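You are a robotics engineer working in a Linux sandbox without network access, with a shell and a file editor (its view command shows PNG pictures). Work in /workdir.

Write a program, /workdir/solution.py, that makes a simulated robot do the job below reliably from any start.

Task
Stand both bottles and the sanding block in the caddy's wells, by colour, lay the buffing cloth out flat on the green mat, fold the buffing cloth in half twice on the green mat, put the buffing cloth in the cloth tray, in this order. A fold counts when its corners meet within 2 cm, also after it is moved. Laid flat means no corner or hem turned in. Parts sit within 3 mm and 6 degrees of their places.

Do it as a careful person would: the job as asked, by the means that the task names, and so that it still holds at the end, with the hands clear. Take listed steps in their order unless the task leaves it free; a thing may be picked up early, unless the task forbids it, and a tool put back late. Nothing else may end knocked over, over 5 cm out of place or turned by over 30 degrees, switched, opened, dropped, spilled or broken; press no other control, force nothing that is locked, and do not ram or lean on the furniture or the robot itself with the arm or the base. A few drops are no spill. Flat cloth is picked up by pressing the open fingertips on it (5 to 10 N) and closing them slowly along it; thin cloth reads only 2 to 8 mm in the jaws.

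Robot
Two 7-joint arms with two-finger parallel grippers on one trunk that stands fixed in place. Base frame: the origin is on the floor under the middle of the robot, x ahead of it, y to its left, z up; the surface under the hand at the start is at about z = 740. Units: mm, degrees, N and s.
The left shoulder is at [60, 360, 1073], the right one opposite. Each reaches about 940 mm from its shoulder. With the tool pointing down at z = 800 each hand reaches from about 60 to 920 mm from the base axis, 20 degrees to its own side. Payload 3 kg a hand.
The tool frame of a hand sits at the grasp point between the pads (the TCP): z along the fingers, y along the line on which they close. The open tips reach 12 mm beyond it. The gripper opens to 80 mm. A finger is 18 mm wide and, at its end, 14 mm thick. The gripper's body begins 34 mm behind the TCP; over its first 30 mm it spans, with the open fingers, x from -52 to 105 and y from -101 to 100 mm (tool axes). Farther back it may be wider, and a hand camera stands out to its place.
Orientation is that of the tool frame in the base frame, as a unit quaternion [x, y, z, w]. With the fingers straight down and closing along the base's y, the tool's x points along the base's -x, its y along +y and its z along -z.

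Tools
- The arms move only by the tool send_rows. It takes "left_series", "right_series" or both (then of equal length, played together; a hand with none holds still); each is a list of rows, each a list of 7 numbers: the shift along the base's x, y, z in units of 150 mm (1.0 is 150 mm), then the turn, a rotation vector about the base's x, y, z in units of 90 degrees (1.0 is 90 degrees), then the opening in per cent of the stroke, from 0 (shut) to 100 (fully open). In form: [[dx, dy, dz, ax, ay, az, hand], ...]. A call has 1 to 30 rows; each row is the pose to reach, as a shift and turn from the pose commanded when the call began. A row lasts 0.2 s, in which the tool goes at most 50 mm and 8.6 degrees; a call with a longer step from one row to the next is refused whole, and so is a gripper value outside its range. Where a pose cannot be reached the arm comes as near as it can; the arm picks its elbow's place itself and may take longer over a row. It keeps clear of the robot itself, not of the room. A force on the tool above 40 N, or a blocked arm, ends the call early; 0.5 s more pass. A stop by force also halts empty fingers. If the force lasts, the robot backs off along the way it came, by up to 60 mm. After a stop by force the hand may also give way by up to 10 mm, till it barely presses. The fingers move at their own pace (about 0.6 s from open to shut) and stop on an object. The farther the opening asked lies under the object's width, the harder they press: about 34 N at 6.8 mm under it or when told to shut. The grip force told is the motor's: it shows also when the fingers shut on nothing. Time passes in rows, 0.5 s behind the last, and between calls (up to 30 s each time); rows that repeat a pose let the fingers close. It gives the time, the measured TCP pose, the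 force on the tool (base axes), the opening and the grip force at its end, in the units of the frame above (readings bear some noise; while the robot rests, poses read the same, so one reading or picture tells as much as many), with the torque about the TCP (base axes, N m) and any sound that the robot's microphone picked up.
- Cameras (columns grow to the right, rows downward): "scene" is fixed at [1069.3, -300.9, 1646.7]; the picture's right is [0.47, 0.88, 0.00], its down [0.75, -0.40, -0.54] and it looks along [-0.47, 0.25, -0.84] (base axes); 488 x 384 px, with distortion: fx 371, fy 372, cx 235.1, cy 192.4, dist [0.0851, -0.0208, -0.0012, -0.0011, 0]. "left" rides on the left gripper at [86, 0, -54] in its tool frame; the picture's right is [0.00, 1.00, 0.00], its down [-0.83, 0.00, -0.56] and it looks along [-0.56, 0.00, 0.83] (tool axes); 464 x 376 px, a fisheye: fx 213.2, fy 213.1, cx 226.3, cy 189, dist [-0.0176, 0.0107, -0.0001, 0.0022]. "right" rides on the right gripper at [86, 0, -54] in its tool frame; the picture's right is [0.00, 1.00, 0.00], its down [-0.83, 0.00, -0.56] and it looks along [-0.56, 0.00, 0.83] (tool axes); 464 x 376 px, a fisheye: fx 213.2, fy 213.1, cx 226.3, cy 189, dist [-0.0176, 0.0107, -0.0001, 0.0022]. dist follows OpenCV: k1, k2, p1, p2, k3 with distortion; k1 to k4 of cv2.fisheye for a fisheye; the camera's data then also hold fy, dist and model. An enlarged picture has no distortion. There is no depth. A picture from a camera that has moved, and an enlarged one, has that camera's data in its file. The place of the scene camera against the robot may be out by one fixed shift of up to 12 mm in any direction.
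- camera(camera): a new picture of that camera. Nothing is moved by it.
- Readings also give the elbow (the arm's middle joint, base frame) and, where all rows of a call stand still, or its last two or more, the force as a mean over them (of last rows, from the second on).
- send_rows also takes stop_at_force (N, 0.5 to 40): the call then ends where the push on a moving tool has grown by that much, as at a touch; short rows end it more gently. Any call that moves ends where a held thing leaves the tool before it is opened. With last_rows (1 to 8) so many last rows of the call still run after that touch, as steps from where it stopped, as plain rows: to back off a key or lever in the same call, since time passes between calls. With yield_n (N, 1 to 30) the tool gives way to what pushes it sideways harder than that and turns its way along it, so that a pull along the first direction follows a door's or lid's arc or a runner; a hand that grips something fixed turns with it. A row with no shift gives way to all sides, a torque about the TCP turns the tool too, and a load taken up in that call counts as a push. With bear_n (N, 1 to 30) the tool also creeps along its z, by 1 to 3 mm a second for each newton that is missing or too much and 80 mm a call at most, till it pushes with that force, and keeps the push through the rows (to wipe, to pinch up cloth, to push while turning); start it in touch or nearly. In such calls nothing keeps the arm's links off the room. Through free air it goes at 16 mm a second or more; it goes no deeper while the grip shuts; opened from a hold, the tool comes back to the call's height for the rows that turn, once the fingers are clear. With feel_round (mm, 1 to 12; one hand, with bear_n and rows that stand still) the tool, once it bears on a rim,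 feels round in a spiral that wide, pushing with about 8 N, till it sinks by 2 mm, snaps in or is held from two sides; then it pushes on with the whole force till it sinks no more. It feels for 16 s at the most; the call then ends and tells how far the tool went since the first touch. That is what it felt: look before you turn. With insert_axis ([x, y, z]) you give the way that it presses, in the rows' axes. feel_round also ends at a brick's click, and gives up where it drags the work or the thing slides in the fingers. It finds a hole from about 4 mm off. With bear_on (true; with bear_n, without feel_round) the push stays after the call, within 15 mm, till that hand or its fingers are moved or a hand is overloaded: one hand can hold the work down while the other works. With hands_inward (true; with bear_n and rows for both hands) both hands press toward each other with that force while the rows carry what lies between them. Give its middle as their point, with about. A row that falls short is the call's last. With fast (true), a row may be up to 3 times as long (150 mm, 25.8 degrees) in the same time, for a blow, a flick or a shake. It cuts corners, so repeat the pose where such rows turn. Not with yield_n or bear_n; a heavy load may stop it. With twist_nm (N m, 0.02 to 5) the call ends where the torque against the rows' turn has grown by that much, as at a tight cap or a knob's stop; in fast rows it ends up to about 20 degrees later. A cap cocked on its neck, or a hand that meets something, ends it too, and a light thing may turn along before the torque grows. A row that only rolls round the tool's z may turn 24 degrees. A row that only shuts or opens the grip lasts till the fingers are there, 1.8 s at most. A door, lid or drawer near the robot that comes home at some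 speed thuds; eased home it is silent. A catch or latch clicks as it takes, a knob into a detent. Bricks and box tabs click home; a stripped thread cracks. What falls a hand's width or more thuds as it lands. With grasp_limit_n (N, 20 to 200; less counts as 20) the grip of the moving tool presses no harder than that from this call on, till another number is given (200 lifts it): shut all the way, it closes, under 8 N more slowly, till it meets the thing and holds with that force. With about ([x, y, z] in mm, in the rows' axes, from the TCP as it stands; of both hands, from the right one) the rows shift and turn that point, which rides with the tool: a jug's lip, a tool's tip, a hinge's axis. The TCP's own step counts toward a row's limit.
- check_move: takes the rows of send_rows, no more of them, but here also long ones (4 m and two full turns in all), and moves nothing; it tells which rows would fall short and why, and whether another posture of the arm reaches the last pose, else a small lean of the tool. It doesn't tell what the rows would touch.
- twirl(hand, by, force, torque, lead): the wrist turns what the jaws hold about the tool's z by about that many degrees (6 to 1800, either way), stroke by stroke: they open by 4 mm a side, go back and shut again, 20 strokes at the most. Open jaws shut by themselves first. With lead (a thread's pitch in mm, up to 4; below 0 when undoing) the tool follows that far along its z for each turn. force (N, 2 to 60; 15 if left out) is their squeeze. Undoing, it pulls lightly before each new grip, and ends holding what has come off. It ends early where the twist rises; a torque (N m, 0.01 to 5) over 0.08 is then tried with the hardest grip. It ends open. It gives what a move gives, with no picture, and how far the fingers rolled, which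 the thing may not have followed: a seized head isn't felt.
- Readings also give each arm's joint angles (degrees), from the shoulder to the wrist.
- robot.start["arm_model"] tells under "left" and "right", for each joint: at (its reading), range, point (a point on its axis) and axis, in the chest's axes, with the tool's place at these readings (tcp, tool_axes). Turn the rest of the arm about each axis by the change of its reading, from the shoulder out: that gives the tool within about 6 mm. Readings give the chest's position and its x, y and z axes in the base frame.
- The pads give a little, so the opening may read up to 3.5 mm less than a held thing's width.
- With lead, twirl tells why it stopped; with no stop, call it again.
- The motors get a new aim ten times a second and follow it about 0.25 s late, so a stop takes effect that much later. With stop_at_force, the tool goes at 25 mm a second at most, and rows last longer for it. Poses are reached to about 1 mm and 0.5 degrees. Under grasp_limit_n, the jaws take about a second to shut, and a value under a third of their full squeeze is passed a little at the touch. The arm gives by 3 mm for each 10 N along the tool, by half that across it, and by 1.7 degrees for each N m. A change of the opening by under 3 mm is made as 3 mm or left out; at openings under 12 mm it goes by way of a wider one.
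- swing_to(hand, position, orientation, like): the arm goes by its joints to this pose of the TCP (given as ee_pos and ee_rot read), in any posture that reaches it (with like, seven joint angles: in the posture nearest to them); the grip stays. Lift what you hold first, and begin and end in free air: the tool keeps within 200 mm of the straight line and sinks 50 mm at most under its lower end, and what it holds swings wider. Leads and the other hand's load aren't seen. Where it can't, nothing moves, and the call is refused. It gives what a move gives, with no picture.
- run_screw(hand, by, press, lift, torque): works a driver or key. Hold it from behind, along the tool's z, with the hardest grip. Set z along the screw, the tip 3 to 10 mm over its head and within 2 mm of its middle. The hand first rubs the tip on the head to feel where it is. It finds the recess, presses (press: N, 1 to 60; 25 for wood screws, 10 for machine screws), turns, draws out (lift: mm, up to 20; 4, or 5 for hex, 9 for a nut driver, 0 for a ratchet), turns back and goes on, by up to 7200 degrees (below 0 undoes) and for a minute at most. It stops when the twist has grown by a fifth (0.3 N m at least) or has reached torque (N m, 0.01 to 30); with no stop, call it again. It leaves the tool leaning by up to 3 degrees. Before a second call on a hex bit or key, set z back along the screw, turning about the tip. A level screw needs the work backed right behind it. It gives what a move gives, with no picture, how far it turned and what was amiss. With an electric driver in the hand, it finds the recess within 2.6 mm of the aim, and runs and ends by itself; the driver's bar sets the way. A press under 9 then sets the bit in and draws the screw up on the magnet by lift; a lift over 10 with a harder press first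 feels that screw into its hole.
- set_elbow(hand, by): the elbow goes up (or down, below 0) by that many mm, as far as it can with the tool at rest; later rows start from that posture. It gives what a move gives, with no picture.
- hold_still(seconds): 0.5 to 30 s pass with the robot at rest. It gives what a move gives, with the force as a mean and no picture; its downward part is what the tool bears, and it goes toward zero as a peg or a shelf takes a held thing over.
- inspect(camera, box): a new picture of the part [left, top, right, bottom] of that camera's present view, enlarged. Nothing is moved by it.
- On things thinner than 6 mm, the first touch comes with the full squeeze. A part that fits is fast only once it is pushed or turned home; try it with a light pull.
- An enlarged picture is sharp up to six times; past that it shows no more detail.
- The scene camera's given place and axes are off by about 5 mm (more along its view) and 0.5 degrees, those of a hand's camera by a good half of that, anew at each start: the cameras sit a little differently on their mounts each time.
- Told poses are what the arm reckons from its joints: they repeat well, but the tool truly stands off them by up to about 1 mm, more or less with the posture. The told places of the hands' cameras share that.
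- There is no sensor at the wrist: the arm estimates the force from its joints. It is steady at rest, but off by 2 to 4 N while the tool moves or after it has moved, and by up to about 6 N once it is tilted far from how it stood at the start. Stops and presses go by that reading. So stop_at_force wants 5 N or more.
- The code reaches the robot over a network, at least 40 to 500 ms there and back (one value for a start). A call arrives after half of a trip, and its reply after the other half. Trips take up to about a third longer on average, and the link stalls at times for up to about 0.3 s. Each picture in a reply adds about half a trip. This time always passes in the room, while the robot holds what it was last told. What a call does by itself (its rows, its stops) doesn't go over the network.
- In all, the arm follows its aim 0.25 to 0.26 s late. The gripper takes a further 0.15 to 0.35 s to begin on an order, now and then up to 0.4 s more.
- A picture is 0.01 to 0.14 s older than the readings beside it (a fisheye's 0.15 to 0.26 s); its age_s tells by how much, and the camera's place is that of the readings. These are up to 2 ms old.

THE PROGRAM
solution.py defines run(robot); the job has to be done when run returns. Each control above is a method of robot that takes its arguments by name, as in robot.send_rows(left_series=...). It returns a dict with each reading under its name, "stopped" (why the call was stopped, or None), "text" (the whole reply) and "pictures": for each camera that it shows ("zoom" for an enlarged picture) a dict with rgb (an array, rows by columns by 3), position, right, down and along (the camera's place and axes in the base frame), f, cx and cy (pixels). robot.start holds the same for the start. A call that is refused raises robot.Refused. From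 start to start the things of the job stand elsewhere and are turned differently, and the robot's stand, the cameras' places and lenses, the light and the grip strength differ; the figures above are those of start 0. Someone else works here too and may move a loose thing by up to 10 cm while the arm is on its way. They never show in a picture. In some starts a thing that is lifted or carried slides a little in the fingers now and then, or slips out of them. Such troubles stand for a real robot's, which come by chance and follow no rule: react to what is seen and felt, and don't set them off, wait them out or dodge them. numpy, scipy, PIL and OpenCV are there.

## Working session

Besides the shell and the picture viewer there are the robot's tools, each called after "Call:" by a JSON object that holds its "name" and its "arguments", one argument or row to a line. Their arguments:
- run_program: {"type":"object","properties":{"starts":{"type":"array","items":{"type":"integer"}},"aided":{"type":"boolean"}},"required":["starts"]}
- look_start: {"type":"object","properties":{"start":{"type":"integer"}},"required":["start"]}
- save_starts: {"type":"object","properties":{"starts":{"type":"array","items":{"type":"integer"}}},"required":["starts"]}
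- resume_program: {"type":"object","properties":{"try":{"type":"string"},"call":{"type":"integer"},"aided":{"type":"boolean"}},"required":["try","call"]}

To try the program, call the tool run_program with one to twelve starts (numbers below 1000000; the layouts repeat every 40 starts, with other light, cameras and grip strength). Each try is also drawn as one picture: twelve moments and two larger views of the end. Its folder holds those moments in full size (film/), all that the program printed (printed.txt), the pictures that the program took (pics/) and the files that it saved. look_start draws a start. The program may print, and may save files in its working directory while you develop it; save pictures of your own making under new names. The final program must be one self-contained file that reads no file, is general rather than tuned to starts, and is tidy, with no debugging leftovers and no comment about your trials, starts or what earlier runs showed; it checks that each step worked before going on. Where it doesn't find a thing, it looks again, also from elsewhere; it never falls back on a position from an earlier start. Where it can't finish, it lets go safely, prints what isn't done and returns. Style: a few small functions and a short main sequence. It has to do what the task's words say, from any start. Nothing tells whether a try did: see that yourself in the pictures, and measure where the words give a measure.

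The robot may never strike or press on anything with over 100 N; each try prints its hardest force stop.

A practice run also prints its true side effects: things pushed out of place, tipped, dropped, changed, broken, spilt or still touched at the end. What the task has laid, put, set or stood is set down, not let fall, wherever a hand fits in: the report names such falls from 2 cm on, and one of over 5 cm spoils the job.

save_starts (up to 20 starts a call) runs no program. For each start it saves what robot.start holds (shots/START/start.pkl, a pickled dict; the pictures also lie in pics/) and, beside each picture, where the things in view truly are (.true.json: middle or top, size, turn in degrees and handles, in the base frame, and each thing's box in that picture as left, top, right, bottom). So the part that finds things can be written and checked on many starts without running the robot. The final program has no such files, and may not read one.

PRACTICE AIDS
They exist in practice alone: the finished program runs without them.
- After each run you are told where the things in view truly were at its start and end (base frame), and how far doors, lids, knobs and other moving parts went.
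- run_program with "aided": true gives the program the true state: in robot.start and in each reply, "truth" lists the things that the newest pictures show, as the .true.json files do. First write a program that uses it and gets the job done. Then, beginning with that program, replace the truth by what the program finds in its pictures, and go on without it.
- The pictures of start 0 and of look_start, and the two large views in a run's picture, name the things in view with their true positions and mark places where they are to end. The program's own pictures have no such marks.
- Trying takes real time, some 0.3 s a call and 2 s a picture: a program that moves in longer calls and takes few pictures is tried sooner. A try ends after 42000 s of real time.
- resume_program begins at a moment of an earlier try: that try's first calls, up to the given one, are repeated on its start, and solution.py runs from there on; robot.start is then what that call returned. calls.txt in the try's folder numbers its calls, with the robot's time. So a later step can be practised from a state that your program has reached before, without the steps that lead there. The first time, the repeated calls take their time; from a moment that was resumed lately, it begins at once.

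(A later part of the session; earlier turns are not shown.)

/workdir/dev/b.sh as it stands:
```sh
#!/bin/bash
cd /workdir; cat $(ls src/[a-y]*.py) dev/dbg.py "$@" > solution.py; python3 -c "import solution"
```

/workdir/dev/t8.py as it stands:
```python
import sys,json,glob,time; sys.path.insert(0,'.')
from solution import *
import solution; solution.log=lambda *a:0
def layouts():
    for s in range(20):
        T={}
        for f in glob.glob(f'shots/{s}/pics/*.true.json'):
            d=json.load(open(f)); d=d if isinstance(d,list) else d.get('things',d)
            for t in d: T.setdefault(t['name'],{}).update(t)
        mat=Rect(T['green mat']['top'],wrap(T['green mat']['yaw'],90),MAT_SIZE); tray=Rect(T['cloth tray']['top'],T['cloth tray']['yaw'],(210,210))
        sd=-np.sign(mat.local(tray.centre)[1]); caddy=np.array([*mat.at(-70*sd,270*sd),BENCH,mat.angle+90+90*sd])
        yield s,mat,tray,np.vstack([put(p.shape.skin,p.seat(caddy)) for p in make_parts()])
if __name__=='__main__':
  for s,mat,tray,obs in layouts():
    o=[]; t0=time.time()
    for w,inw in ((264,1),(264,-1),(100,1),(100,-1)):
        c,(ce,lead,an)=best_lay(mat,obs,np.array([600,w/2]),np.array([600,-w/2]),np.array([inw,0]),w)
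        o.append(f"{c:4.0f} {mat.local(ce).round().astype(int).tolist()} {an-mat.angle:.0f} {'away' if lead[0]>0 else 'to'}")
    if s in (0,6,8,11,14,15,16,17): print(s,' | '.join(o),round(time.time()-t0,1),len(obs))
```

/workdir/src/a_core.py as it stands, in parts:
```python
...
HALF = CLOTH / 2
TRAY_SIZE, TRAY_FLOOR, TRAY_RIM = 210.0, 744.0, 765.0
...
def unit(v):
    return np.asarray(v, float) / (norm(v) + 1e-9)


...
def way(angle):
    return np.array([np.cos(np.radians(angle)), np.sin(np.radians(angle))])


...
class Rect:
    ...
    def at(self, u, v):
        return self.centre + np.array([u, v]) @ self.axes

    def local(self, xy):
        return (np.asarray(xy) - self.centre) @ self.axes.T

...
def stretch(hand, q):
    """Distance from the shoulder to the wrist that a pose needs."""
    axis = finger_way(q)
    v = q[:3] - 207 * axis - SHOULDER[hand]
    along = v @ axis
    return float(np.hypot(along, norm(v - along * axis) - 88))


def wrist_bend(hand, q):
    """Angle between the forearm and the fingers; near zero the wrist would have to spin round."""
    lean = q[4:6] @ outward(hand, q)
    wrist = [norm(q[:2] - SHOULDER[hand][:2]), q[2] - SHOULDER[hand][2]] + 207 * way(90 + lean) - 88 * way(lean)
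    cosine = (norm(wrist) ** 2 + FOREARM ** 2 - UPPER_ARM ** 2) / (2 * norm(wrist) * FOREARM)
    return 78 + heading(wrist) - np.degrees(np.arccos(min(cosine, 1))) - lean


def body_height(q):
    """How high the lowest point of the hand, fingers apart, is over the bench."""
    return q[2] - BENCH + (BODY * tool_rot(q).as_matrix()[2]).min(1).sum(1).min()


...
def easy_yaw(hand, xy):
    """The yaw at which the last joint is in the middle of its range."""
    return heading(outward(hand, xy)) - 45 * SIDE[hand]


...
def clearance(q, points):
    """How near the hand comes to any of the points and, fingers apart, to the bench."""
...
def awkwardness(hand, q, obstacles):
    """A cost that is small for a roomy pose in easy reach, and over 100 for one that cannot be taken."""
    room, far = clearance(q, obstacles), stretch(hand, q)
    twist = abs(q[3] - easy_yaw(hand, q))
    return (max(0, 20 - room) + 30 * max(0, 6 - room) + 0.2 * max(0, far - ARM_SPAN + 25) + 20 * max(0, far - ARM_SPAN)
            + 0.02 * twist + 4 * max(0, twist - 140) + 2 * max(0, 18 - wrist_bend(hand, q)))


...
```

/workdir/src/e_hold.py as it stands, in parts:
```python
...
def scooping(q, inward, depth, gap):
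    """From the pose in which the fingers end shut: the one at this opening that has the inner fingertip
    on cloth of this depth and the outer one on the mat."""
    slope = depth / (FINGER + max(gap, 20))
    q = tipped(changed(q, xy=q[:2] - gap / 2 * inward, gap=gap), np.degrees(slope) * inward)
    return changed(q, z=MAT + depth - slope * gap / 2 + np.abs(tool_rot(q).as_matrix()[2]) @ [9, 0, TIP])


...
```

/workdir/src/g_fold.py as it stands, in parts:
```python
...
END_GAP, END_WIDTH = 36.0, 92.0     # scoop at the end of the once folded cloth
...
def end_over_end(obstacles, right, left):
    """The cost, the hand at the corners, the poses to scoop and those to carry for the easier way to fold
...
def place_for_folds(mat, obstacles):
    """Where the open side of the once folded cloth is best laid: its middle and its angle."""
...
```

```bash
cd /workdir && cat src/d_clothsee.py src/f_spread.py
```

```text
# ---------------------------------------------------------------- seeing the cloth

def cloth_mask(plan, mat):
    """The largest orange patch of a map; on the mat, all that is not green belongs to it."""
    hue, sat, val = hsv(cv2.GaussianBlur(plan.rgb, (0, 0), 0.7))
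    hue = np.where((val > 0.97) & (hue > 30), np.maximum(hue - 14, 30), hue)      # clipped red looks yellower
    orange = np.where((hue > 8) & (hue < 40) & (val > 0.08) & plan.seen, sat - 0.015 * (hue - 30), 0)
    labels, count = ndimage.label(ndimage.binary_closing(ndimage.binary_opening(orange > 0.62, iterations=2), iterations=5))
    if not count:
        return labels > 0
    core = labels == 1 + np.argmax(np.bincount(labels.ravel())[1:])
    inset = mat.inset(plan.points[:, :2]).reshape(hue.shape)
    green = ndimage.binary_opening((hue > 90) & (hue < 190) & (sat > 0.25) & (inset > -12))
    on_mat = np.zeros(hue.shape, np.uint8)
    if green.any():
        cv2.fillConvexPoly(on_mat, cv2.convexHull(cv2.findNonZero(green.astype(np.uint8))), 1)
    on_mat = ndimage.binary_erosion(on_mat, iterations=2) | (inset > 10)
    pale = on_mat & ((hue < 70) | (hue > 340)) & (val > 0.12) & (sat > 0.12) & plan.seen
    return ndimage.binary_fill_holes(ndimage.binary_dilation(core, iterations=40, mask=pale | (orange > 0.56)))


def outline_of(plan, mask):
    """The mask's border, anticlockwise, a point every millimetre."""
    found = cv2.findContours(mask.astype(np.uint8), cv2.RETR_EXTERNAL, cv2.CHAIN_APPROX_NONE)[0]
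    points = ndimage.gaussian_filter1d(plan.place(max(found, key=len)), 1.5, axis=0, mode='wrap')
    if cv2.contourArea(points.astype(np.float32), True) < 0:
        points = points[::-1]
    points = np.vstack([points, points[:1]])
    run = np.r_[0, np.cumsum(np.linalg.norm(np.diff(points, axis=0), axis=1))]
    return np.stack([np.interp(np.arange(0, run[-1]), run, c) for c in points.T], 1)


def fit_line(points):
    middle = points.mean(0)
    direction = np.linalg.svd(points - middle, full_matrices=False)[2][0]
    return middle, direction * np.sign(direction @ (points[-1] - points[0]))


def straight_run(points, slack=3.5):
    """How many of the points, from the first on, lie along one line."""
    count = 25
    while count + 5 < len(points):
        middle, direction = fit_line(points[6:count + 5])
        if np.abs((points[6:count + 5] - middle) @ left_of(direction)).max() > slack + count / 100:
            break
        count += 5
    return count


class Corner:
    """A convex point of the outline, with the two edges that leave it."""

    def __init__(self, view, index, sharpness):
        ring = np.roll(view.outline, -index, axis=0)
        self.tip, self.sharpness = ring[0], sharpness
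        self.sides = (ring, np.roll(ring[::-1], 1, axis=0))
        self.lengths = [straight_run(side[:340]) for side in self.sides]
        self.ways = [fit_line(side[6:min(n, 70)])[1] for side, n in zip(self.sides, self.lengths)]
        self.angle = (heading(self.ways[1]) - heading(self.ways[0])) % 360
        self.inward = unit(self.ways[0] + self.ways[1])
        self.lights = [np.roll(view.light, -index)[::sign] for sign in (1, -1)]
        self.light = [light[8:max(n - 15, 25)].mean() for light, n in zip(self.lights, self.lengths)]
        self.doubt = min(60, 2 * max(0, abs(self.angle - 90) - 6, sharpness - 105) + 600 * max(0, 0.92 - min(self.light)))


class ClothView:
    """The cloth as seen from above."""

    def __init__(self, plan, mat):
        self.plan, self.mask = plan, cloth_mask(plan, mat)
        self.area = self.mask.sum() * plan.grain ** 2
        if self.area < 3000:
            raise Failed('the cloth is not in view')
        self.centre = np.array([plan.x[self.mask].mean(), plan.y[self.mask].mean()])
        self.outline = outline_of(plan, self.mask)
        self.whole = ndimage.binary_erosion(plan.seen, iterations=8)[self.mask].all()
        ahead, behind = (np.roll(self.outline, n, axis=0) - self.outline for n in (-14, 14))
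        chord = ahead - behind
        self.normal = chord[:, ::-1] * [1, -1] / np.linalg.norm(chord, axis=1, keepdims=True)
        value = cv2.GaussianBlur(plan.rgb[..., 1].astype(np.float32), (0, 0), 1.5)
        near, far = (plan.sample(value, self.outline + d * self.normal) for d in (6, 22))
        self.light = np.clip(near / np.maximum(far, 1), 0, 1.02)
        angle = np.degrees(np.arctan2(behind[:, 1], behind[:, 0]) - np.arctan2(ahead[:, 1], ahead[:, 0])) % 360
        sharp = (angle == ndimage.minimum_filter1d(angle, 25, mode='wrap')) & (angle < 145)
        self.corners = [Corner(self, i, angle[i]) for i in np.flatnonzero(sharp)]


class Quad:
    """Four straight sides fitted to an outline; the corners run anticlockwise from the near right one."""

    def __init__(self, outline):
        box = Rect(*np.array(cv2.minAreaRect(outline.astype(np.float32)), object)[[0, 2, 1]])
        corners = np.array([box.at(*(box.size / 2 * s)) for s in ((-1, -1), (1, -1), (1, 1), (-1, 1))])
        normals, offsets = [], []
        for a, b in zip(corners, np.roll(corners, -1, axis=0)):
            along, across = (outline - (a + b) / 2) @ unit(b - a), (outline - a) @ left_of(unit(b - a))
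            near = outline[(np.abs(along) < 0.36 * norm(b - a)) & (across < 35)]
            point, direction = fit_line(near if len(near) > 0.4 * norm(b - a) else np.array([a, b]))
            normals.append(left_of(direction))
            offsets.append(left_of(direction) @ point)
        self.corners = np.array([np.linalg.lstsq([normals[i - 1], normals[i]], [offsets[i - 1], offsets[i]])[0]
                                 for i in range(4)])
        self.outline, self.centre = outline, self.corners.mean(0)
        self.middles = (self.corners + np.roll(self.corners, -1, axis=0)) / 2
        self.spans = sorted(np.linalg.norm(self.middles[:2] - self.middles[2:], axis=1))
        self.blunt = max(np.linalg.norm(outline - c, axis=1).min() for c in self.corners)
        self.ragged = max(abs(cv2.pointPolygonTest(self.corners.astype(np.float32), p, True)) for p in outline[::3])
        log('  quad', self.corners.round().astype(int).tolist(), np.round(self.spans), round(self.blunt, 1), round(self.ragged, 1))

    def matches(self, short, long, slack):
        return max(*np.abs(np.subtract(self.spans, (short, long))), self.blunt, self.ragged) < slack


def look_down(rig, hand, xy, half, turn=0, height=1.9):
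    """An enlarged picture of the bench round a point, taken from above."""
    out = outward(hand, xy)
    for lean in range(-12, 40, 4):
        q = view_pose([*xy, MAT], max(height * half, 320), heading(out) - SIDE[hand] * turn, (lean + turn / 5) * out)
        if stretch(hand, q) < ARM_SPAN:
            break
    make_way(rig, hand)
    rig.move({hand: [changed(rig.aim[hand], z=max(rig.aim[hand][2], 950)), q]}, hold=1)
    rig.settle(hand)
    return picture(rig, hand, put(box_body(2 * half, 2 * half, 0, 0), [*xy, MAT, q[3]]))


def measure_mat(rig, hand, mat):
    """Views the mat from three sides, which also tells how the camera sits on the hand."""
    cams = [look_down(rig, hand, mat.centre, 260, *view) for view in ((150, 1.7), (75, 1.3), (0, 1.9))]
    views = [(cam, colour_mask(cam['rgb'], 'green'), box_body(*MAT_SIZE, 0, MAT - BENCH)) for cam in cams]
    place, share, mount = fit(views, [*mat.centre, BENCH, mat.angle], (16, 8, 4, 2), with_mount=True)
    log('mat', hand, place.round(1).tolist(), round(share, 2), mount.round(2).tolist())
    if share < 0.5:
        return mat
    rig.mount[hand] += mount
    return Rect(place, place[3], MAT_SIZE)


def see_cloth(rig, mat, xy, half=235):
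    return ClothView(Plan(look_down(rig, nearer_hand(xy), xy, half), xy, half + 40, MAT + 2), mat)


def find_cloth(rig, mat, tray):
    """A view of the whole cloth; it is looked for on the mat first, then round it."""
    for xy in (mat.at(-30, 0), tray.centre, mat.at(-230, 0), 2 * mat.centre - tray.centre, mat.at(150, 0)):
        try:
            view = see_cloth(rig, mat, xy)
            return view if view.whole else see_cloth(rig, mat, view.centre, 270)
        except Failed:
            continue
    raise Failed('the cloth was not found')


# ---------------------------------------------------------------- spreading the cloth

TIP_GAP = 56.0          # opening for a pinch at a point of the outline
HEM_GAP, HEM_DEPTH = 36.0, 1.3      # scoop at a hem
END = 16                # from a corner to the middle of a scoop, along the hem
SPARE = 42              # the same for a whole hem: a grip would leave the corners curled
WIDTH = CLOTH - 2 * SPARE


class Hem:
    """A straight stretch of the outline that begins at a corner, with the two points at which it would be lifted.
    The side runs anticlockwise if sense is 1."""

    def __init__(self, side, sense, length, whole, cost):
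        self.holds = a, b = side[[SPARE, length - SPARE] if whole else [END, length - (END if length > 110 else 8)]]
        self.tip, self.whole, self.cost, self.spots = side[0], whole, cost, None
        self.middle, self.width, self.inward = (a + b) / 2, norm(b - a), sense * left_of(unit(b - a))
        self.angle = 90 + wrap(heading(b - a) - 90, 180)
        self.facing = np.sign(-self.inward @ left_of(way(self.angle)))


def likely_hems(view, quad):
    """The sides of a cloth that is nearly open; else the straight edges that cast little shadow, unlike folds."""
    if quad.matches(CLOTH - 6, CLOTH - 6, 32):
        for i in range(4):
            a, b = quad.corners[i - 1], quad.corners[i]
            length = int(norm(b - a))
            side = view.outline[np.linalg.norm(np.linspace(a, b, length)[:, None] - view.outline, axis=2).argmin(1)]
            yield Hem(side, 1, length, True, 60 + 2 * (CLOTH - length + norm(side[0] - a) + norm(side[-1] - b)))
    for corner, k in itertools.product(view.corners, (0, 1)):
        side = corner.sides[k]
        far = min(view.corners, key=lambda c: norm(c.tip - side[:int(CLOTH)][-1]))
        span = norm(far.tip - corner.tip)
        bulge = np.abs((side[:int(span) + 1] - corner.tip) @ left_of(unit(far.tip - corner.tip))).max()
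        whole = CLOTH - 24 < span < CLOTH + 12 and bulge < 16
        length = int(span) if whole else min(corner.lengths[k], int(CLOTH))
        light = corner.lights[k][8:max(length - 15, 25)].mean()
        if length >= 100 and light > 0.885 and (corner.doubt < 60 or length > 200):
            cost = 0.6 * (CLOTH - length) + 1500 * max(0, 0.95 - light) + corner.doubt + (far.doubt if whole else 80)
            yield Hem(side, 1 - 2 * k, length, whole, cost)


def step_cost(mat, points):
    """What it costs to have fingertips slide where they could catch the mat's edge."""
    return np.interp(mat.inset(points), (-60, -42, 12, 28), (0, 40, 40, 0)).sum()


def hem_grasp(mat, obstacles, middle, inward, width):
    """The cost and the poses, if there are any, of a scoop with both hands at a hem; they tilt along it where that helps."""
    angle, best = 90 + wrap(heading(inward), 180), (200, None)
    for tilt in (0, 7, -7, 16, -16, 26, -26):
        if best[0] > 25 + abs(tilt):
            spots = pair_poses(middle + (HEM_GAP - SHY) * inward, MAT + 15, angle, width, tilt * way(angle))
            cost = max(strain({h: scooping(q, inward, HEM_DEPTH, gap) for h, q in spots.items()}, obstacles, True)
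                       for gap in (HEM_GAP, 0))
            best = (cost + abs(tilt), spots) if cost < min(130, best[0] - abs(tilt)) else best
    return best[0] + step_cost(mat, [middle + s * width / 2 * way(angle) for s in (1, -1)]), best[1]


def hem_options(mat, view, obstacles):
    for hem in likely_hems(view, Quad(view.outline)):
        cost, hem.spots = hem_grasp(mat, obstacles, hem.middle, hem.inward, hem.width)
        if hem.spots:
            yield cost + hem.cost, hem


def trail_stations(centre, lead, angle, drag, width):
    """Lays a cloth that hangs by its hem, from the lower edge on. Dragging that edge unrolls what is tucked under it."""
    return [pair_poses(centre + run * lead, MAT + z, angle, width) for run, z in
            ((-150 - drag, 320), (-150 - drag, 285), (-125 - drag, 255), (112, 22))]


def overhang(mat, centre, angle, size):
    """How far a rectangle of cloth would stick out over the mat's edge; below zero it lies within."""
    return -mat.inset(put(box_body(*size, 0, 0), [*centre, 0, angle])[:, :2]).min()


def easiest_lay(lays, width, obstacles):
    return min(((cost + sum(strain(s, obstacles) for s in trail_stations(*lay, width)[::3]), lay) for cost, lay in lays), key=first)


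def next_hem_cost(mat, obstacles, centre, out):
    """How hard it would be to take the hem on one side of a cloth that lies open round a point."""
    aside = np.abs(mat.local(put(box_body(CLOTH, CLOTH, 0, 0), [*centre, 0, heading(out)])[:, :2])[:, 1]).max()
    return (1.5 * hem_grasp(mat, obstacles, centre + (HALF + 10) * out, -out, WIDTH)[0] + max(0, aside - 200)
            + 0.1 * norm(centre - mat.centre))


def square_lays(mat, hem):
    """Ways to lay the cloth out on the mat by a whole hem, the same side up."""
    for angle, u, v, drag in itertools.product(mat.angle + np.arange(30, 151, 15), (0, -15, -30), (-35, 0, 35), (10, 35, 70)):
        if 40 < angle < 140:
            cost = np.interp(overhang(mat, mat.at(u, v), angle, (CLOTH, CLOTH)), (-40, -10, 10, 100), (0, 25, 130, 300))
            yield cost + 0.5 * (70 - drag), (mat.at(u, v), hem.facing * left_of(way(angle)), angle, drag)


def turning_lays(mat, obstacles):
    """Ways to lay the cloth by a whole hem so that the opposite hem can be taken next."""
    for angle, u, v in itertools.product(mat.angle + np.array([75, 90, 105]), (0, -15, -110, -140), (-50, -25, 0, 25, 50)):
        yield next_hem_cost(mat, obstacles, mat.at(u, v), way(angle + 90)), (mat.at(u, v), way(angle - 90), angle, 70)


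def slanting_lays(mat, obstacles, hem):
    """Ways to lay the cloth by part of a hem so that the held corner's other hem, which hangs straight, can be taken next."""
    for angle, u, v in itertools.product((38, 52, 128, 142), (0, -50, -100, -140), (-40, 0, 40)):
        out = way(angle) * np.sign((hem.holds[0] - hem.middle) @ way(hem.angle))
        cost = next_hem_cost(mat, obstacles, mat.at(u, v), out)
        for side in (1, -1):
            yield cost + 40 * (side != hem.facing), (mat.at(u, v) + (HALF - norm(hem.tip - hem.middle)) * out, side * left_of(way(angle)), angle, 25)


def trail_by_hem(rig, hem, centre, lead, angle, drag):
    """Scoops up a hem at two points, lifts the cloth clear and lays it down again."""
    lift = [pair_poses(hem.middle + 60 * hem.inward, MAT + 150, hem.angle, hem.width),
            *swing(hem.middle + 90 * hem.inward, hem.angle, centre - (150 + drag) * lead, angle, MAT + 320, hem.width)]
    return (scoop(rig, hem.spots, hem.inward, HEM_DEPTH, HEM_GAP) and carry(rig, lift, step=35, hold=5)
            and carry(rig, trail_stations(centre, lead, angle, drag, hem.width)[1:]))


def lane_cost(mat, obstacles, centre, angle):
    """How hard it would be to take the hems that may show once the cloth is drawn out along a line."""
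    cost = 2 * max(0, np.abs(mat.local([centre + s * 200 * way(angle) for s in (1, -1)])[:, 1]).max() - 185)
    cost += 4 * max(0, 125 - np.linalg.norm(obstacles - [*(centre + 180 * way(angle)), MAT + 90], axis=1).min())
    for side, (run, slant, length, chance) in itertools.product((1, -1), ((-190, 45, 130, 0.4), (190, 165, CLOTH, 0.2))):
        along = way(angle + side * slant)
        middle = centre + run * way(angle) + length / 2 * along
        cost += chance * hem_grasp(mat, obstacles, middle, side * np.sign(run) * left_of(along), min(length - 2 * END, WIDTH))[0]
    return cost + 0.1 * norm(centre - mat.centre)


def tip_options(mat, view, obstacles, lane, variant):
    """Ways to lift the cloth by one point of its outline and to draw it along a lane, so that its farthest corner
    trails behind. The variants differ in how it is pinched and how it is turned as it hangs."""
    lead = way(lane[1])
    start = lane[0] - 210 * lead
    for c, hand, flip in itertools.product(view.corners, HANDS, (0, 180)):
        turn = flip + 90 * (variant % 2)
        xy = c.tip + (np.clip(20 / np.tan(np.radians(c.sharpness / 2)), 20, 35) if variant % 2 else 22) * c.inward
        yaw = yaw_for(hand, xy, heading(c.inward) + turn)
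        cost, spot = min(((awkwardness(hand, q, obstacles) + norm(q[4:6]), q) for q in
                          (resting(pose(xy, 0, yaw, tilt * way(yaw), TIP_GAP), MAT) for tilt in (0, 20, -20))), key=first)
        top = pose(start, MAT + 440, yaw_for(hand, lane[0], heading(-lead) + turn + 55 * (variant // 2 % 3)), gap=0)
        path = [changed(spot, xy=xy + 60 * c.inward, z=MAT + 260, gap=0), top, changed(top, z=top[2] - 45),
                changed(top, xy=start + 50 * lead, z=top[2] - 85), changed(top, xy=start + 390 * lead, z=MAT + 35)]
        cost += sum(strain({hand: q}, obstacles) + max(0, -SIDE[hand] * q[1] - 100) for q in path[1::3]) + step_cost(mat, [xy])
        yield cost - norm(c.tip - view.centre) + max(0, c.sharpness - 90) - 300 * np.mean(c.light), (hand, spot, path)


def trail_by_tip(rig, hand, spot, path):
    stations = [{hand: q} for q in path]
    return pinch(rig, {hand: spot}, 10) and carry(rig, stations[:2], step=45, hold=5) and carry(rig, stations[2:])


def lies_flat(mat, view):
    return Quad(view.outline).matches(CLOTH, CLOTH, 14) and np.mean(mat.inset(view.plan.points[view.mask.ravel(), :2]) > 0) > 0.965


def spread_cloth(rig, mat, tray, obstacles):
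    """Lifts and lays the cloth till it lies flat on the mat. Returns its sides."""
    lanes = sorted(((mat.at(u, v), mat.angle + turn) for u in (0, -60, -120, -170) for v in (-50, 0, 50)
                    for turn in range(-90, 91, 30)), key=lambda lane: lane_cost(mat, obstacles, *lane))
    missed, by_tip, by_hem, by_whole = [], 0, 0, 0

    def penalty(xy):
        return 170 * sum(norm(xy[:2] - m[:2]) < 35 for m in missed)

    for attempt in range(ROUNDS):
        view = find_cloth(rig, mat, tray)
        dbg(rig, 'top', view)
        if lies_flat(mat, view):
            return Quad(view.outline)
        cost, hem = min(((c + penalty(h.middle), h) for c, h in hem_options(mat, view, obstacles)), key=first, default=(np.inf, None))
        by_hem += 1
        if cost > 330 + 5 * attempt or by_hem > (8 if view.area > 0.8 * CLOTH ** 2 else 3):
            lane = lanes[by_tip % 3]
            hand, spot, path = min(tip_options(mat, view, obstacles, lane, by_tip), key=lambda o: o[0] + penalty(o[1][1]))[1]
            log('  -> tip', '.', mat.local(lane[0]).round(), round(lane[1] - mat.angle))
            done, place, by_tip, by_hem, by_whole = trail_by_tip(rig, hand, spot, path), spot, by_tip + 1, 0, 0
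        else:
            by_whole = (by_whole + 1) % 4 if hem.whole else 0
            lays = turning_lays(mat, obstacles) if by_whole else slanting_lays(mat, obstacles, hem)
            if by_whole % 2:
                lays = itertools.chain(square_lays(mat, hem), ((c + (600 if hem.facing > 0 else 80), lay) for c, lay in lays))
            c2, lay = easiest_lay(lays, hem.width, obstacles)
            log('  ->', ('slant', 'SQUARE', 'turn', 'SQUARE')[by_whole], f'{cost:.0f}w{hem.width:.0f}', hem.middle.round(), round(hem.angle), round(c2), mat.local(lay[0]).round(), round(heading(lay[1])), round(lay[2]), lay[3])
            done, place = trail_by_hem(rig, hem, *lay), hem.middle
        if done:
            let_go(rig, [h for h in HANDS if rig.aim[h][6] < 1])
        missed = [] if done else missed + [place]
        put_down(rig, mat)
    raise Failed('the cloth does not lie flat')


ROUNDS = 12
```

```bash
cd /workdir && cat src/b_see.py dev/q.py dev/k1.py dev/dbg.py dev/t11.py dev/dg.py dev/z.sh
```

```text
# ---------------------------------------------------------------- cameras

def project(cam, points):
    d = np.atleast_2d(np.asarray(points, float)) - cam['position']
    x, y, z = d @ cam['right'], d @ cam['down'], d @ cam['along']
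    k = cam.get('dist')
    if k is not None and cam.get('model') == 'fisheye':
        r = np.hypot(x, y) + 1e-9
        t = np.arctan2(r, z)
        scale = t * np.polyval([k[3], k[2], k[1], k[0], 1], t * t) / r
        a, b = x * scale, y * scale
    else:
        a, b = x / np.maximum(z, 1), y / np.maximum(z, 1)
        if k is not None:
            r2 = np.minimum(a * a + b * b, 2.0)
            scale = np.polyval([k[4], k[1], k[0], 1], r2)
            a, b = (a * scale + 2 * k[2] * a * b + k[3] * (r2 + 2 * a * a),
                    b * scale + k[2] * (r2 + 2 * b * b) + 2 * k[3] * a * b)
    return np.stack([cam['f'] * a + cam['cx'], cam.get('fy', cam['f']) * b + cam['cy']], 1)


def turned(cam, turn, position):
    return dict(cam, position=position, **{a: turn.apply(np.array(cam[a])) for a in ('right', 'down', 'along')})


def remounted(cam, mount):
    """A hand's camera shifted (mm) and turned (degrees) in the tool's axes."""
    shift, turn = cam['tool'].apply(np.reshape(mount, (2, 3)))
    return turned(cam, Rot.from_rotvec(turn, degrees=True), cam['position'] + shift)


def picture(rig, hand, points=None):
    """A picture of a hand's camera; with points, an enlarged one of the part that holds them."""
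    if points is None:
        cam = rig.robot.camera(camera=hand)['pictures'][hand]
    else:
        start = rig.robot.start
        whole = turned(start['pictures'][hand], rig.rot(hand) * Rot.from_quat(start[hand + '_ee_rot']).inv(),
                       rig.pos(hand) + rig.rot(hand).apply(LENS))
        size, uv = np.array(whole['rgb'].shape[1::-1]), project(whole, points)
        low, high = np.clip(uv.min(0), 0, size - 24), np.clip(uv.max(0) + 1, 24, size)
        box = [int(v) for v in (*low, *np.maximum(high, low + 24))]
        cam = rig.robot.inspect(camera=hand, box=box)['pictures']['zoom']
    return remounted(dict(cam, tool=rig.rot(hand)), rig.mount[hand])


def view_pose(target, distance, yaw, lean=(0, 0)):
    """A pose that has the target in the part of the hand camera's picture that the fingers leave free."""
    q = pose((0, 0), 0, yaw, lean)
    sight = np.array([-np.sin(np.radians(18)), 0, np.cos(np.radians(18))])
    q[:3] = np.asarray(target) - tool_rot(q).apply(LENS + distance * sight)
    return q


def hsv(rgb):
    """Hue in degrees, saturation and value from 0 to 1."""
    return cv2.split(cv2.cvtColor(rgb.astype(np.float32) / 255, cv2.COLOR_RGB2HSV))


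class Plan:
    """A picture laid onto a level plane: a square map round a point."""

    def __init__(self, cam, centre, half, z, grain=1.0):
        self.cam, self.grain, self.origin = cam, grain, np.asarray(centre[:2], float) - half
        steps = np.arange(0, 2 * half, grain)
        self.x, self.y = np.meshgrid(self.origin[0] + steps, self.origin[1] + steps)
        self.points = np.stack([self.x.ravel(), self.y.ravel(), np.full(self.x.size, z)], 1)
        uv = project(cam, self.points).astype(np.float32).reshape(*self.x.shape, 2)
        height, width = cam['rgb'].shape[:2]
        self.seen = (uv[..., 0] >= 0) & (uv[..., 0] <= width - 1) & (uv[..., 1] >= 0) & (uv[..., 1] <= height - 1)
        self.rgb = cv2.remap(cam['rgb'], uv, None, cv2.INTER_LINEAR)

    def place(self, pixels):
        return self.origin + np.asarray(pixels, float).reshape(-1, 2) * self.grain

    def sample(self, image, xy):
        return ndimage.map_coordinates(image, ((np.atleast_2d(xy) - self.origin) / self.grain).T[::-1],
                                       order=1, mode='nearest')


# ---------------------------------------------------------------- finding rigid things

def box_body(length, width, low, high):
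    return np.array([[a * length / 2, b * width / 2, z] for a in (-1, 1) for b in (-1, 1) for z in (low, high)])


def round_body(diameter, low, high):
    return np.array([[*way(a) * diameter / 2, z] for a in range(0, 360, 10) for z in (low, high)])


def put(body, place):
    """A body's points at a place: x, y, z and the turn about the vertical."""
    c, s = way(place[3])
    return body @ np.array([[c, s, 0], [-s, c, 0], [0, 0, 1]]) + place[:3]


def colour_mask(rgb, colour):
    hue, sat, val = hsv(cv2.GaussianBlur(rgb, (0, 0), 0.6))
    if colour == 'dark':
        return (val < 0.16) | ((val < 0.68) & (sat < np.maximum(0.2, 0.75 - 1.2 * val)))
    if colour == 'yellow':      # pale in the light, a deep brown in the shade
        return (hue > np.minimum(16 + 28 * val, 33)) & (hue < 70) & (sat > np.clip(1.5 - hue / 50, 0.35, 0.72)) & (val > 0.1)
    middle, spread, least = {'green': (135, 45, 0.25), 'blue': (215, 25, 0.3), 'red': (354, 17, 0.45)}[colour]
    return (np.abs(wrap(hue - middle)) < spread) & (sat > least) & (val > 0.08)


def find_edges(cam, mask, body, place, reach, count=64):
    """Follows a convex body's silhouette and finds the border of its colour within reach (mm) of it.
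    Returns the body's points, and for each the line in the picture that it should fall on, scaled to mm."""
    uv = project(cam, put(body, place))
    hull = cv2.convexHull(uv.astype(np.float32), returnPoints=False)[:, 0]
    hull = np.r_[hull, hull[0]]
    sides = np.diff(uv[hull], axis=0)
    run = np.r_[0, np.cumsum(np.linalg.norm(sides, axis=1))]
    marks = (np.arange(count) + 0.5) * run[-1] / count
    own = np.stack([np.interp(marks, run, c) for c in body[hull].T], 1)
    normal = sides[np.searchsorted(run, marks) - 1][:, ::-1] * [1, -1]
    normal /= np.linalg.norm(normal, axis=1, keepdims=True)
    scale = norm(put(body, place).mean(0) - cam['position']) / cam['f']
    steps = np.arange(-reach / scale - 2, reach / scale + 2, 0.5)
    between = steps[:-1] + 0.25
    start = project(cam, put(own, place))
    lines = (start[:, None] + steps[:, None] * normal[:, None]).astype(np.float32)
    inside = cv2.remap(mask.astype(np.float32), lines, None, cv2.INTER_LINEAR, borderMode=cv2.BORDER_REPLICATE) > 0.5
    border = inside[:, :-1] & ~inside[:, 1:] & (np.abs(between) <= reach / scale)
    nearest = between[np.where(border, np.abs(between), np.inf).argmin(1)]
    shades = cv2.remap(cam['rgb'].astype(np.float32), lines, None, cv2.INTER_LINEAR)
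    weight = ((np.diff(shades, axis=1) ** 2).sum(2) + 1e-6) * (np.abs(between - nearest[:, None]) <= 1.5)
    offset = (normal * start).sum(1) + weight @ between / weight.sum(1)
    found = border.any(1)
    return own[found], scale * normal[found], scale * offset[found]


def fit(views, place, reaches=(12, 6, 3), with_mount=False):
    """Fits bodies that share one place to pictures, if asked together with the camera's mount.
    views: (camera, mask, body). Returns the place, the share of the silhouettes found there, and the mount."""
    views = [(cam, ndimage.binary_fill_holes(mask), body) for cam, mask, body in views]
    trust = np.array([1e-3, 1e-3, 1e-2, 0.5, 0.5, 0.5, 5, 5, 5])[:9 if with_mount else 3]

    def unpack(x):
        cams = [remounted(cam, x[3:]) if with_mount else cam for cam, _, _ in views]
        return np.asarray(place, float) + [x[0], x[1], 0, x[2]], cams

    def misfit(x):
        at, cams = unpack(x)
        return np.concatenate([(project(cam, put(own, at)) * normal).sum(1) - offset
                               for cam, (own, normal, offset) in zip(cams, edges)])

    x = np.zeros(len(trust))
    for reach in reaches:
        at, cams = unpack(x)
        edges = [find_edges(cam, mask, body, at, reach) for cam, (_, mask, body) in zip(cams, views)]
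        x = optimize.least_squares(lambda x: np.r_[trust * x, np.arctan(misfit(x) * 2 / reach) * reach / 2],
                                   x, max_nfev=20).x
    at, cams = unpack(x)
    tolerance = max(1.5, 1.3 * norm(at[:3] - cams[0]['position']) / cams[0]['f'])
    return at, (np.abs(misfit(x)) < tolerance).sum() / (64 * len(views)), x[3:]


def find_sheet(cams, colour, size, z):
    """A rectangular patch of one colour and about this size, from the camera that is nearest to it."""
    found = []
    for cam in cams:
        plan = Plan(cam, (680, 0), 800, z, 2.5)
        mask = ndimage.binary_opening(colour_mask(plan.rgb, colour), iterations=3)
        for contour in cv2.findContours(mask.astype(np.uint8), cv2.RETR_EXTERNAL, cv2.CHAIN_APPROX_SIMPLE)[0]:
            points = plan.place(contour).astype(np.float32)
            centre, sides, angle = cv2.minAreaRect(points)
            if max(abs(s / size - 1) for s in sides) < 0.14 and cv2.contourArea(points) > 0.6 * size ** 2:
                found.append((norm(centre - cam['position'][:2]), Rect(centre, angle, sides)))
    return min(found, key=lambda f: f[0])[1] if found else None


def survey(rig):
    """Finds the mat and the tray from high above."""
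    mat = tray = None
    for x, y in ((520, 330), (610, 240), (450, 390)):
        rig.move({h: [changed(rig.aim[h], z=CLEAR), pose((x, SIDE[h] * y), CLEAR)] for h in HANDS}, hold=1)
        cams = [picture(rig, h) for h in HANDS]
        mat = mat or find_sheet(cams, 'green', 380, MAT)
        tray = tray or find_sheet(cams, 'blue', TRAY_SIZE, TRAY_RIM - 6)
        if mat and tray:
            return mat, tray
    raise Failed('the tray was not found' if mat else 'the mat was not found')

def begin(robot,m=None):
    robot=Spy(robot); rig=Rig(robot); robot.rig=rig
    t=truth(robot.start,'green mat'); mat=Rect(t['top'],t['yaw'],t['size']) if t else Rect((609,-15),0,(370,390)); rig.mat_dbg=(mat.centre,mat.angle,mat.size)
    return rig,mat
def fake_obstacles(rig,mat,tray):
    T=rig.robot.T; parts=make_parts(); sd=-np.sign(mat.local(tray.centre)[1]); caddy=np.array([*mat.at(-70*sd,270*sd),BENCH,mat.angle+90+90*sd])
    P=[put(p.shape.skin,p.seat(caddy)) for p in parts]+[put(p.shape.skin,[*T[p.name]['centre'][:2],BENCH,T[p.name]['yaw']]) for p in parts if p.name in T]
    P.append([[*tray.at(*p),TRAY_RIM] for t in np.linspace(-105,105,15) for e in (-105,105) for p in ((t,e),(e,t))])
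    return np.vstack(P)
def rel(rig,a,b):
    """corner offsets (along a->b, across) from the first"""
    C=corners(rig); s=unit(b-a); t=-left_of(s)*np.sign(s[1]); o=C.mean(0)
    return [(round((c-o)[:2]@s),round((c-o)[:2]@t),round(c[2]-743)) for c in C]
def folds(rig,mat,tray,sheet,stage=0):
    res=[]
    if sheet is not None:
        start,angle=place_for_folds(mat,rig.obstacles); log('fold once',mat.local(start).round(),round(angle-mat.angle))
        if fold_once(rig,mat,sheet,start,angle): let_go(rig,HANDS)
        put_down(rig,mat)
    for k in range(3):
        strip=state(rig,mat,'top')
        if not strip.matches(150,294,24): return 'no strip',res
        log('  short',pairs(rig)); res.append([round(norm(p)) for p in pairs(rig)])
        c=fold_again(rig,mat,strip)
        put_down(rig,mat)
        if c is not None: break
    else: return 'missed',res
    for k in range(3):
        sq=state(rig,mat,'top'); res.append(spread_of(rig)); log('  short',rel(rig,strip.corners[0]+strip.corners[3]-c,c))
        if not sq.matches(150,150,25): return 'no square',res
        t=stow(rig,mat,tray,sq,c)
        if t: let_go(rig,[h for h in HANDS if rig.aim[h][6]<1],40)
        put_down(rig,mat)
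        if t: break
    v=see_cloth(rig,mat,t.centre if t else mat.centre,150); dbg(rig,'top',v); Quad(v.outline); res.append(spread_of(rig))
    return 'stowed' if t else 'not stowed',res


def state(rig,mat,name,xy=None):
    v=see_cloth(rig,mat,mat.at(-50,0) if xy is None else xy,200); dbg(rig,name,v); return Quad(v.outline)
def pairs(rig):
    C=corners(rig); D=np.linalg.norm(C[:,None]-C,axis=2)+1e3*np.eye(4)
    return [(C[i]-C[j]).astype(int).tolist() for i,j in enumerate(D.argmin(1)) if i<j]

def run(robot):
    robot=Spy(robot); rig=Rig(robot); robot.rig=rig
    mat,tray=survey(rig); obs=rig.obstacles=fake_obstacles(rig,mat,tray)
    for h in HANDS: mat=measure_mat(rig,h,mat)
    rig.mat_dbg=(mat.centre,mat.angle,mat.size); log('true mat',robot.T['green mat_top'])
    try: print(folds(rig,mat,tray,spread_cloth(rig,mat,tray,obs),obs))
    except Failed as e: print(e)
    log('real',round(time.time()-_T0))


import pickle, time
_n = [0]
_T0 = time.time()
def log(*a):
    with open('log.txt', 'a') as f: print(*a, file=f)
def truth(r, name, key=None):
    for t in r.get('truth', []):
        if t['name'] == name and (key is None or key in t): return t
def dbg(rig, name, view=None):
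    _n[0] += 1; n = f'd{_n[0]:02d}_{name}'
    if view is None:
        c = np.mean([rig.pos(h) for h in HANDS if rig.aim[h][6] < 1] or [np.array([650, 0, 800])], 0)
        r = rig.robot.inspect(camera='scene', box=_box(rig, put(box_body(340, 340, 742, c[2] + 30), [c[0], c[1], 0, 0])))
        cv2.imwrite(n + '.png', r['pictures']['zoom']['rgb'][:, :, ::-1]); t = truth(r, 'buffing cloth')
    else:
        t = rig.__dict__.get('truth_cloth')
        pickle.dump((view.plan.cam, t, view.plan.origin + view.plan.x.shape[0] * view.plan.grain / 2, rig.__dict__.get('mat_dbg')), open(n + '.pkl', 'wb'))
    log(n, 't', rig.read['t'], 'call', rig.robot.calls, [rig.opening(h) for h in HANDS], t and np.array(t['own_corners']).astype(int).tolist(), t and t['lies_open'])
def _box(rig, pts):
    uv = project(rig.robot.start['pictures']['scene'], pts)
    return [int(v) for v in (*np.clip(uv.min(0), 0, [450, 350]), *np.clip(uv.max(0), 30, [488, 384]))]
class Spy:
    """counts calls, logs stops, keeps the truth"""
    def __init__(s, robot):
        s._r = robot; s.start = robot.start; s.Refused = robot.Refused; s.calls = 0; s.rig = None; s.T = {}; s.keep(robot.start)
        if 'scene' not in s.start.get('pictures', {}) or 'left' not in s.start['pictures'] or 'right' not in s.start['pictures']:
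            s.start = dict(s.start); s.start['pictures'] = {}
            for c in ('scene', 'left', 'right'):
                r = robot.camera(camera=c); s.start['pictures'][c] = r['pictures'][c]; s.calls += 1
                s.start['truth'] = s.start.get('truth', []) + r.get('truth', [])
            if 'left_ee_pos' not in s.start:
                r = robot.hold_still(seconds=0.5); s.calls += 1
                s.start.update({k: v for k, v in r.items() if k not in ('pictures', 'truth')})
    def keep(s, r):
        for t in r.get('truth', []): s.T[t['name'] + ('_top' if 'top' in t else '')] = t
    def __getattr__(s, name):
        f = getattr(s._r, name)
        def g(**kw):
            r = f(**kw); s.calls += 1
            if r.get('stopped'): log('  STOP call', s.calls, r["stopped"][:230])
            if name == 'send_rows':
                extra = [l for l in r['text'].split('\n') if not l.startswith(('t:', 'left_', 'right_', 'chest', 'left joints', 'right joints', 'stop'))]
                if extra: log('  call', s.calls, ' | '.join(extra)[:260])
            if s.rig is not None and truth(r, 'buffing cloth'): s.rig.truth_cloth = truth(r, 'buffing cloth')
            s.last = r; s.keep(r)
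            return r
        return g
def dbg_pic(rig, name):
    _n[0] += 1; n = f'p{_n[0]:02d}_{name}'
    (k, cam), = rig.robot.last['pictures'].items()
    pickle.dump((cam, dict(rig.robot.T), {k: v for k, v in rig.read.items() if k not in ('pictures', 'truth')}, dict(rig.mount)), open(n + '.pkl', 'wb'))
    log(n, 't', rig.read['t'], 'call', rig.robot.calls, [rig.read[h + '_joint angles'] for h in HANDS if rig.pos(h)[2] < 1100])
def snap(rig, hand, name, half=60):
    _n[0] += 1; n = f'd{_n[0]:02d}_{name}'
    cam = picture(rig, hand, put(box_body(2*half, 2*half, -half, half/2), [*rig.pos(hand), rig.aim[hand][3]]) if half else None)
    cv2.imwrite(n + '.png', cam['rgb'][::-1, ::-1, ::-1]); t = truth(rig.robot.last, 'buffing cloth')
    log(n, 'call', rig.robot.calls, [rig.opening(h) for h in HANDS], [rig.pos(h).round().tolist() for h in HANDS], t and np.array(t['own_corners']).astype(int).tolist())
def corners(rig):
    return np.array(rig.robot.T['buffing cloth']['own_corners'])
def dbg_near(rig, plan, mask):
    _n[0] += 1; n = f'd{_n[0]:02d}_near'; im = plan.rgb[:, :, ::-1].copy()
    im[mask & ~ndimage.binary_erosion(mask)] = 255
    t = truth(rig.robot.last, 'buffing cloth')
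    for k in (t['own_corners'] if t else []): cv2.circle(im, tuple(((np.array(k[:2]) - plan.origin) / plan.grain).astype(int).tolist()), 2, (255, 0, 255), 1)
    cv2.circle(im, (100, 100), 17, (255, 255, 0), 1)
    cv2.imwrite(n + '.png', im); log(n, 'call', rig.robot.calls, [rig.opening(h) for h in HANDS], t and np.array(t['own_corners']).astype(int).tolist())
def spread_of(rig):
    if 'buffing cloth' not in rig.robot.T: return None
    C = corners(rig); D = C[:, None] - C; return round(float(np.linalg.norm(D[..., :2], axis=2).max())), round(float(np.linalg.norm(D, axis=2).max()))
import sys; sys.path.insert(0,'dev')
from t8 import *
for s,mat,tray,obs in layouts():
    obs=np.vstack([obs,[[*tray.at(*p),TRAY_RIM] for t in np.linspace(-105,105,15) for e in (-105,105) for p in ((t,e),(e,t))]])
    t0=time.time(); st,an=place_for_folds(mat,obs); c,h,sp,path=end_over_end(obs,st-HALF*way(an),st+HALF*way(an))
    print(s,mat.centre.round(),round(mat.angle),mat.local(st).round(),round(an-mat.angle),round(c),h,round(path[-1][h][2]-MAT),round(norm(path[-1][h][4:6])),round(stretch(OTHER[h],sp[OTHER[h]])),round(min(clearance(q,obs) for q in path[-1].values())),round(time.time()-t0,1))
import sys,re,glob
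for d in sorted(glob.glob(f'runs/{sys.argv[1]}_start{sys.argv[2] if len(sys.argv)>2 else "*"}'),key=lambda d:int(d.split('start')[1])):
    o=d.split('start')[1]+':'
    for l in open(d+'/log.txt'):
        w=l.split()
        if re.match(r'd\d+_top',l): o+=f" |{w[0][1:3]}c{w[4]} {w[-1][1:]}"
        elif l.startswith('  ->'): o+=f' {w[1]}{w[2]}'
        elif l.startswith('  shut'): o+=' '+re.search(r'\[(.*)\]',l).group(1).replace(', ','/')
        elif 'passed its limit' in l and 'STOP' in l: o+=' F'+re.search(r'at (\d+) N',l).group(1)+'@'+w[2]
        elif 'out of reach' in l: o+=' REACH@'+w[1]
        elif 'NO ROOM' in l: o+=' NOROOM'
        elif 'left the tool' in l: o+=' ~'
        elif 'STOP' in l and 'as was asked' not in l: o+=' STOP@'+w[2]
        elif l.startswith('  call'): o+=' NOTE@'+w[1]
        elif l.startswith('  short'): o+=' '+re.search(r'\[.*\]',l).group(0).replace(' ','')
        elif l.startswith('fold'): o+=' '+w[1]
    print(o,open(d+'/printed.txt').read().split('\n')[0])
#!/bin/bash
cd /workdir; d=$(ls -d runs/* | tail -1); cut -c1-${W:-170} $d/log.txt | grep -v '^settle\|as was asked'; echo $d $(tail -1 $d/calls.txt); rm -f dev/m1.png; python3 dev/vz.py $d/d[0-9]*${1:-top}*
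```

```bash
cd /workdir && cat > dev/t15.py <<'EOF'
import sys; sys.path.insert(0,'dev')
from t8 import *
for s,mat,tray,obs in layouts():
    if s not in (6,14): continue
    obs=np.vstack([obs,[[*tray.at(*p),TRAY_RIM] for t in np.linspace(-105,105,15) for e in (-105,105) for p in ((t,e),(e,t))]])
    st,an=place_for_folds(mat,obs); c,h,sp,path=end_over_end(obs,st-HALF*way(an),st+HALF*way(an))
    print(s,mat.centre.round(),round(mat.angle),'tray',mat.local(tray.centre).round(),mat.local(st).round(),round(an-mat.angle),round(c),h)
    a,b=(st+HALF*way(an),st-HALF*way(an))[::1 if h=='right' else -1]; inward=unit(b-a)
    for name,P in (('scoop',{h:scooping(q,inward,4,END_GAP) for h,q in sp.items()}),('end',path[-1])):
        for hh,q in P.items(): print('  ',name,hh,q.round().tolist(),'aw',round(awkwardness(hh,q,obs)),'room',round(clearance(q,obs)),'body',round(body_height(q)),'str',round(stretch(hh,q)),'tw',round(q[3]-easy_yaw(hh,q)),'wb',round(wrist_bend(hh,q)))
EOF
dev/b.sh dev/q.py dev/k1.py; python3 dev/t15.py
```

```text
6 [ 748. -235.] -14 tray [  33. -366.] [-133.   30.] 78 628 left
   scoop left [589.0, -305.0, 759.0, -27.0, 22.0, -6.0, 36.0] aw 327 room 23 body 23 str 719 tw 70 wb 43
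   scoop right [672.0, -345.0, 759.0, 155.0, -18.0, 14.0, 36.0] aw 12 room 11 body 23 str 600 tw 109 wb 56
   end left [701.0, -75.0, 790.0, -26.0, 32.0, -16.0, 0.0] aw 221 room 1 body 28 str 606 tw 53 wb -3
   end right [784.0, -115.0, 790.0, 154.0, -7.0, 4.0, 0.0] aw 6 room 42 body 80 str 701 tw 90 wb 66
14 [709. 166.] -9 tray [ 57. 348.] [-133.  -30.] 102 769 right
   scoop left [682.0, 297.0, 759.0, -178.0, -22.0, -6.0, 36.0] aw 9 room 14 body 23 str 625 tw -127 wb 64
   scoop right [590.0, 292.0, 759.0, 4.0, 22.0, -3.0, 36.0] aw 531 room 23 body 23 str 729 tw -92 wb 56
   end left [695.0, 41.0, 790.0, -177.0, -22.0, -1.0, 0.0] aw 6 room 37 body 56 str 699 tw -105 wb 79
   end right [603.0, 37.0, 790.0, 3.0, 22.0, 1.0, 0.0] aw 18 room 56 body 56 str 538 tw -78 wb 10
```

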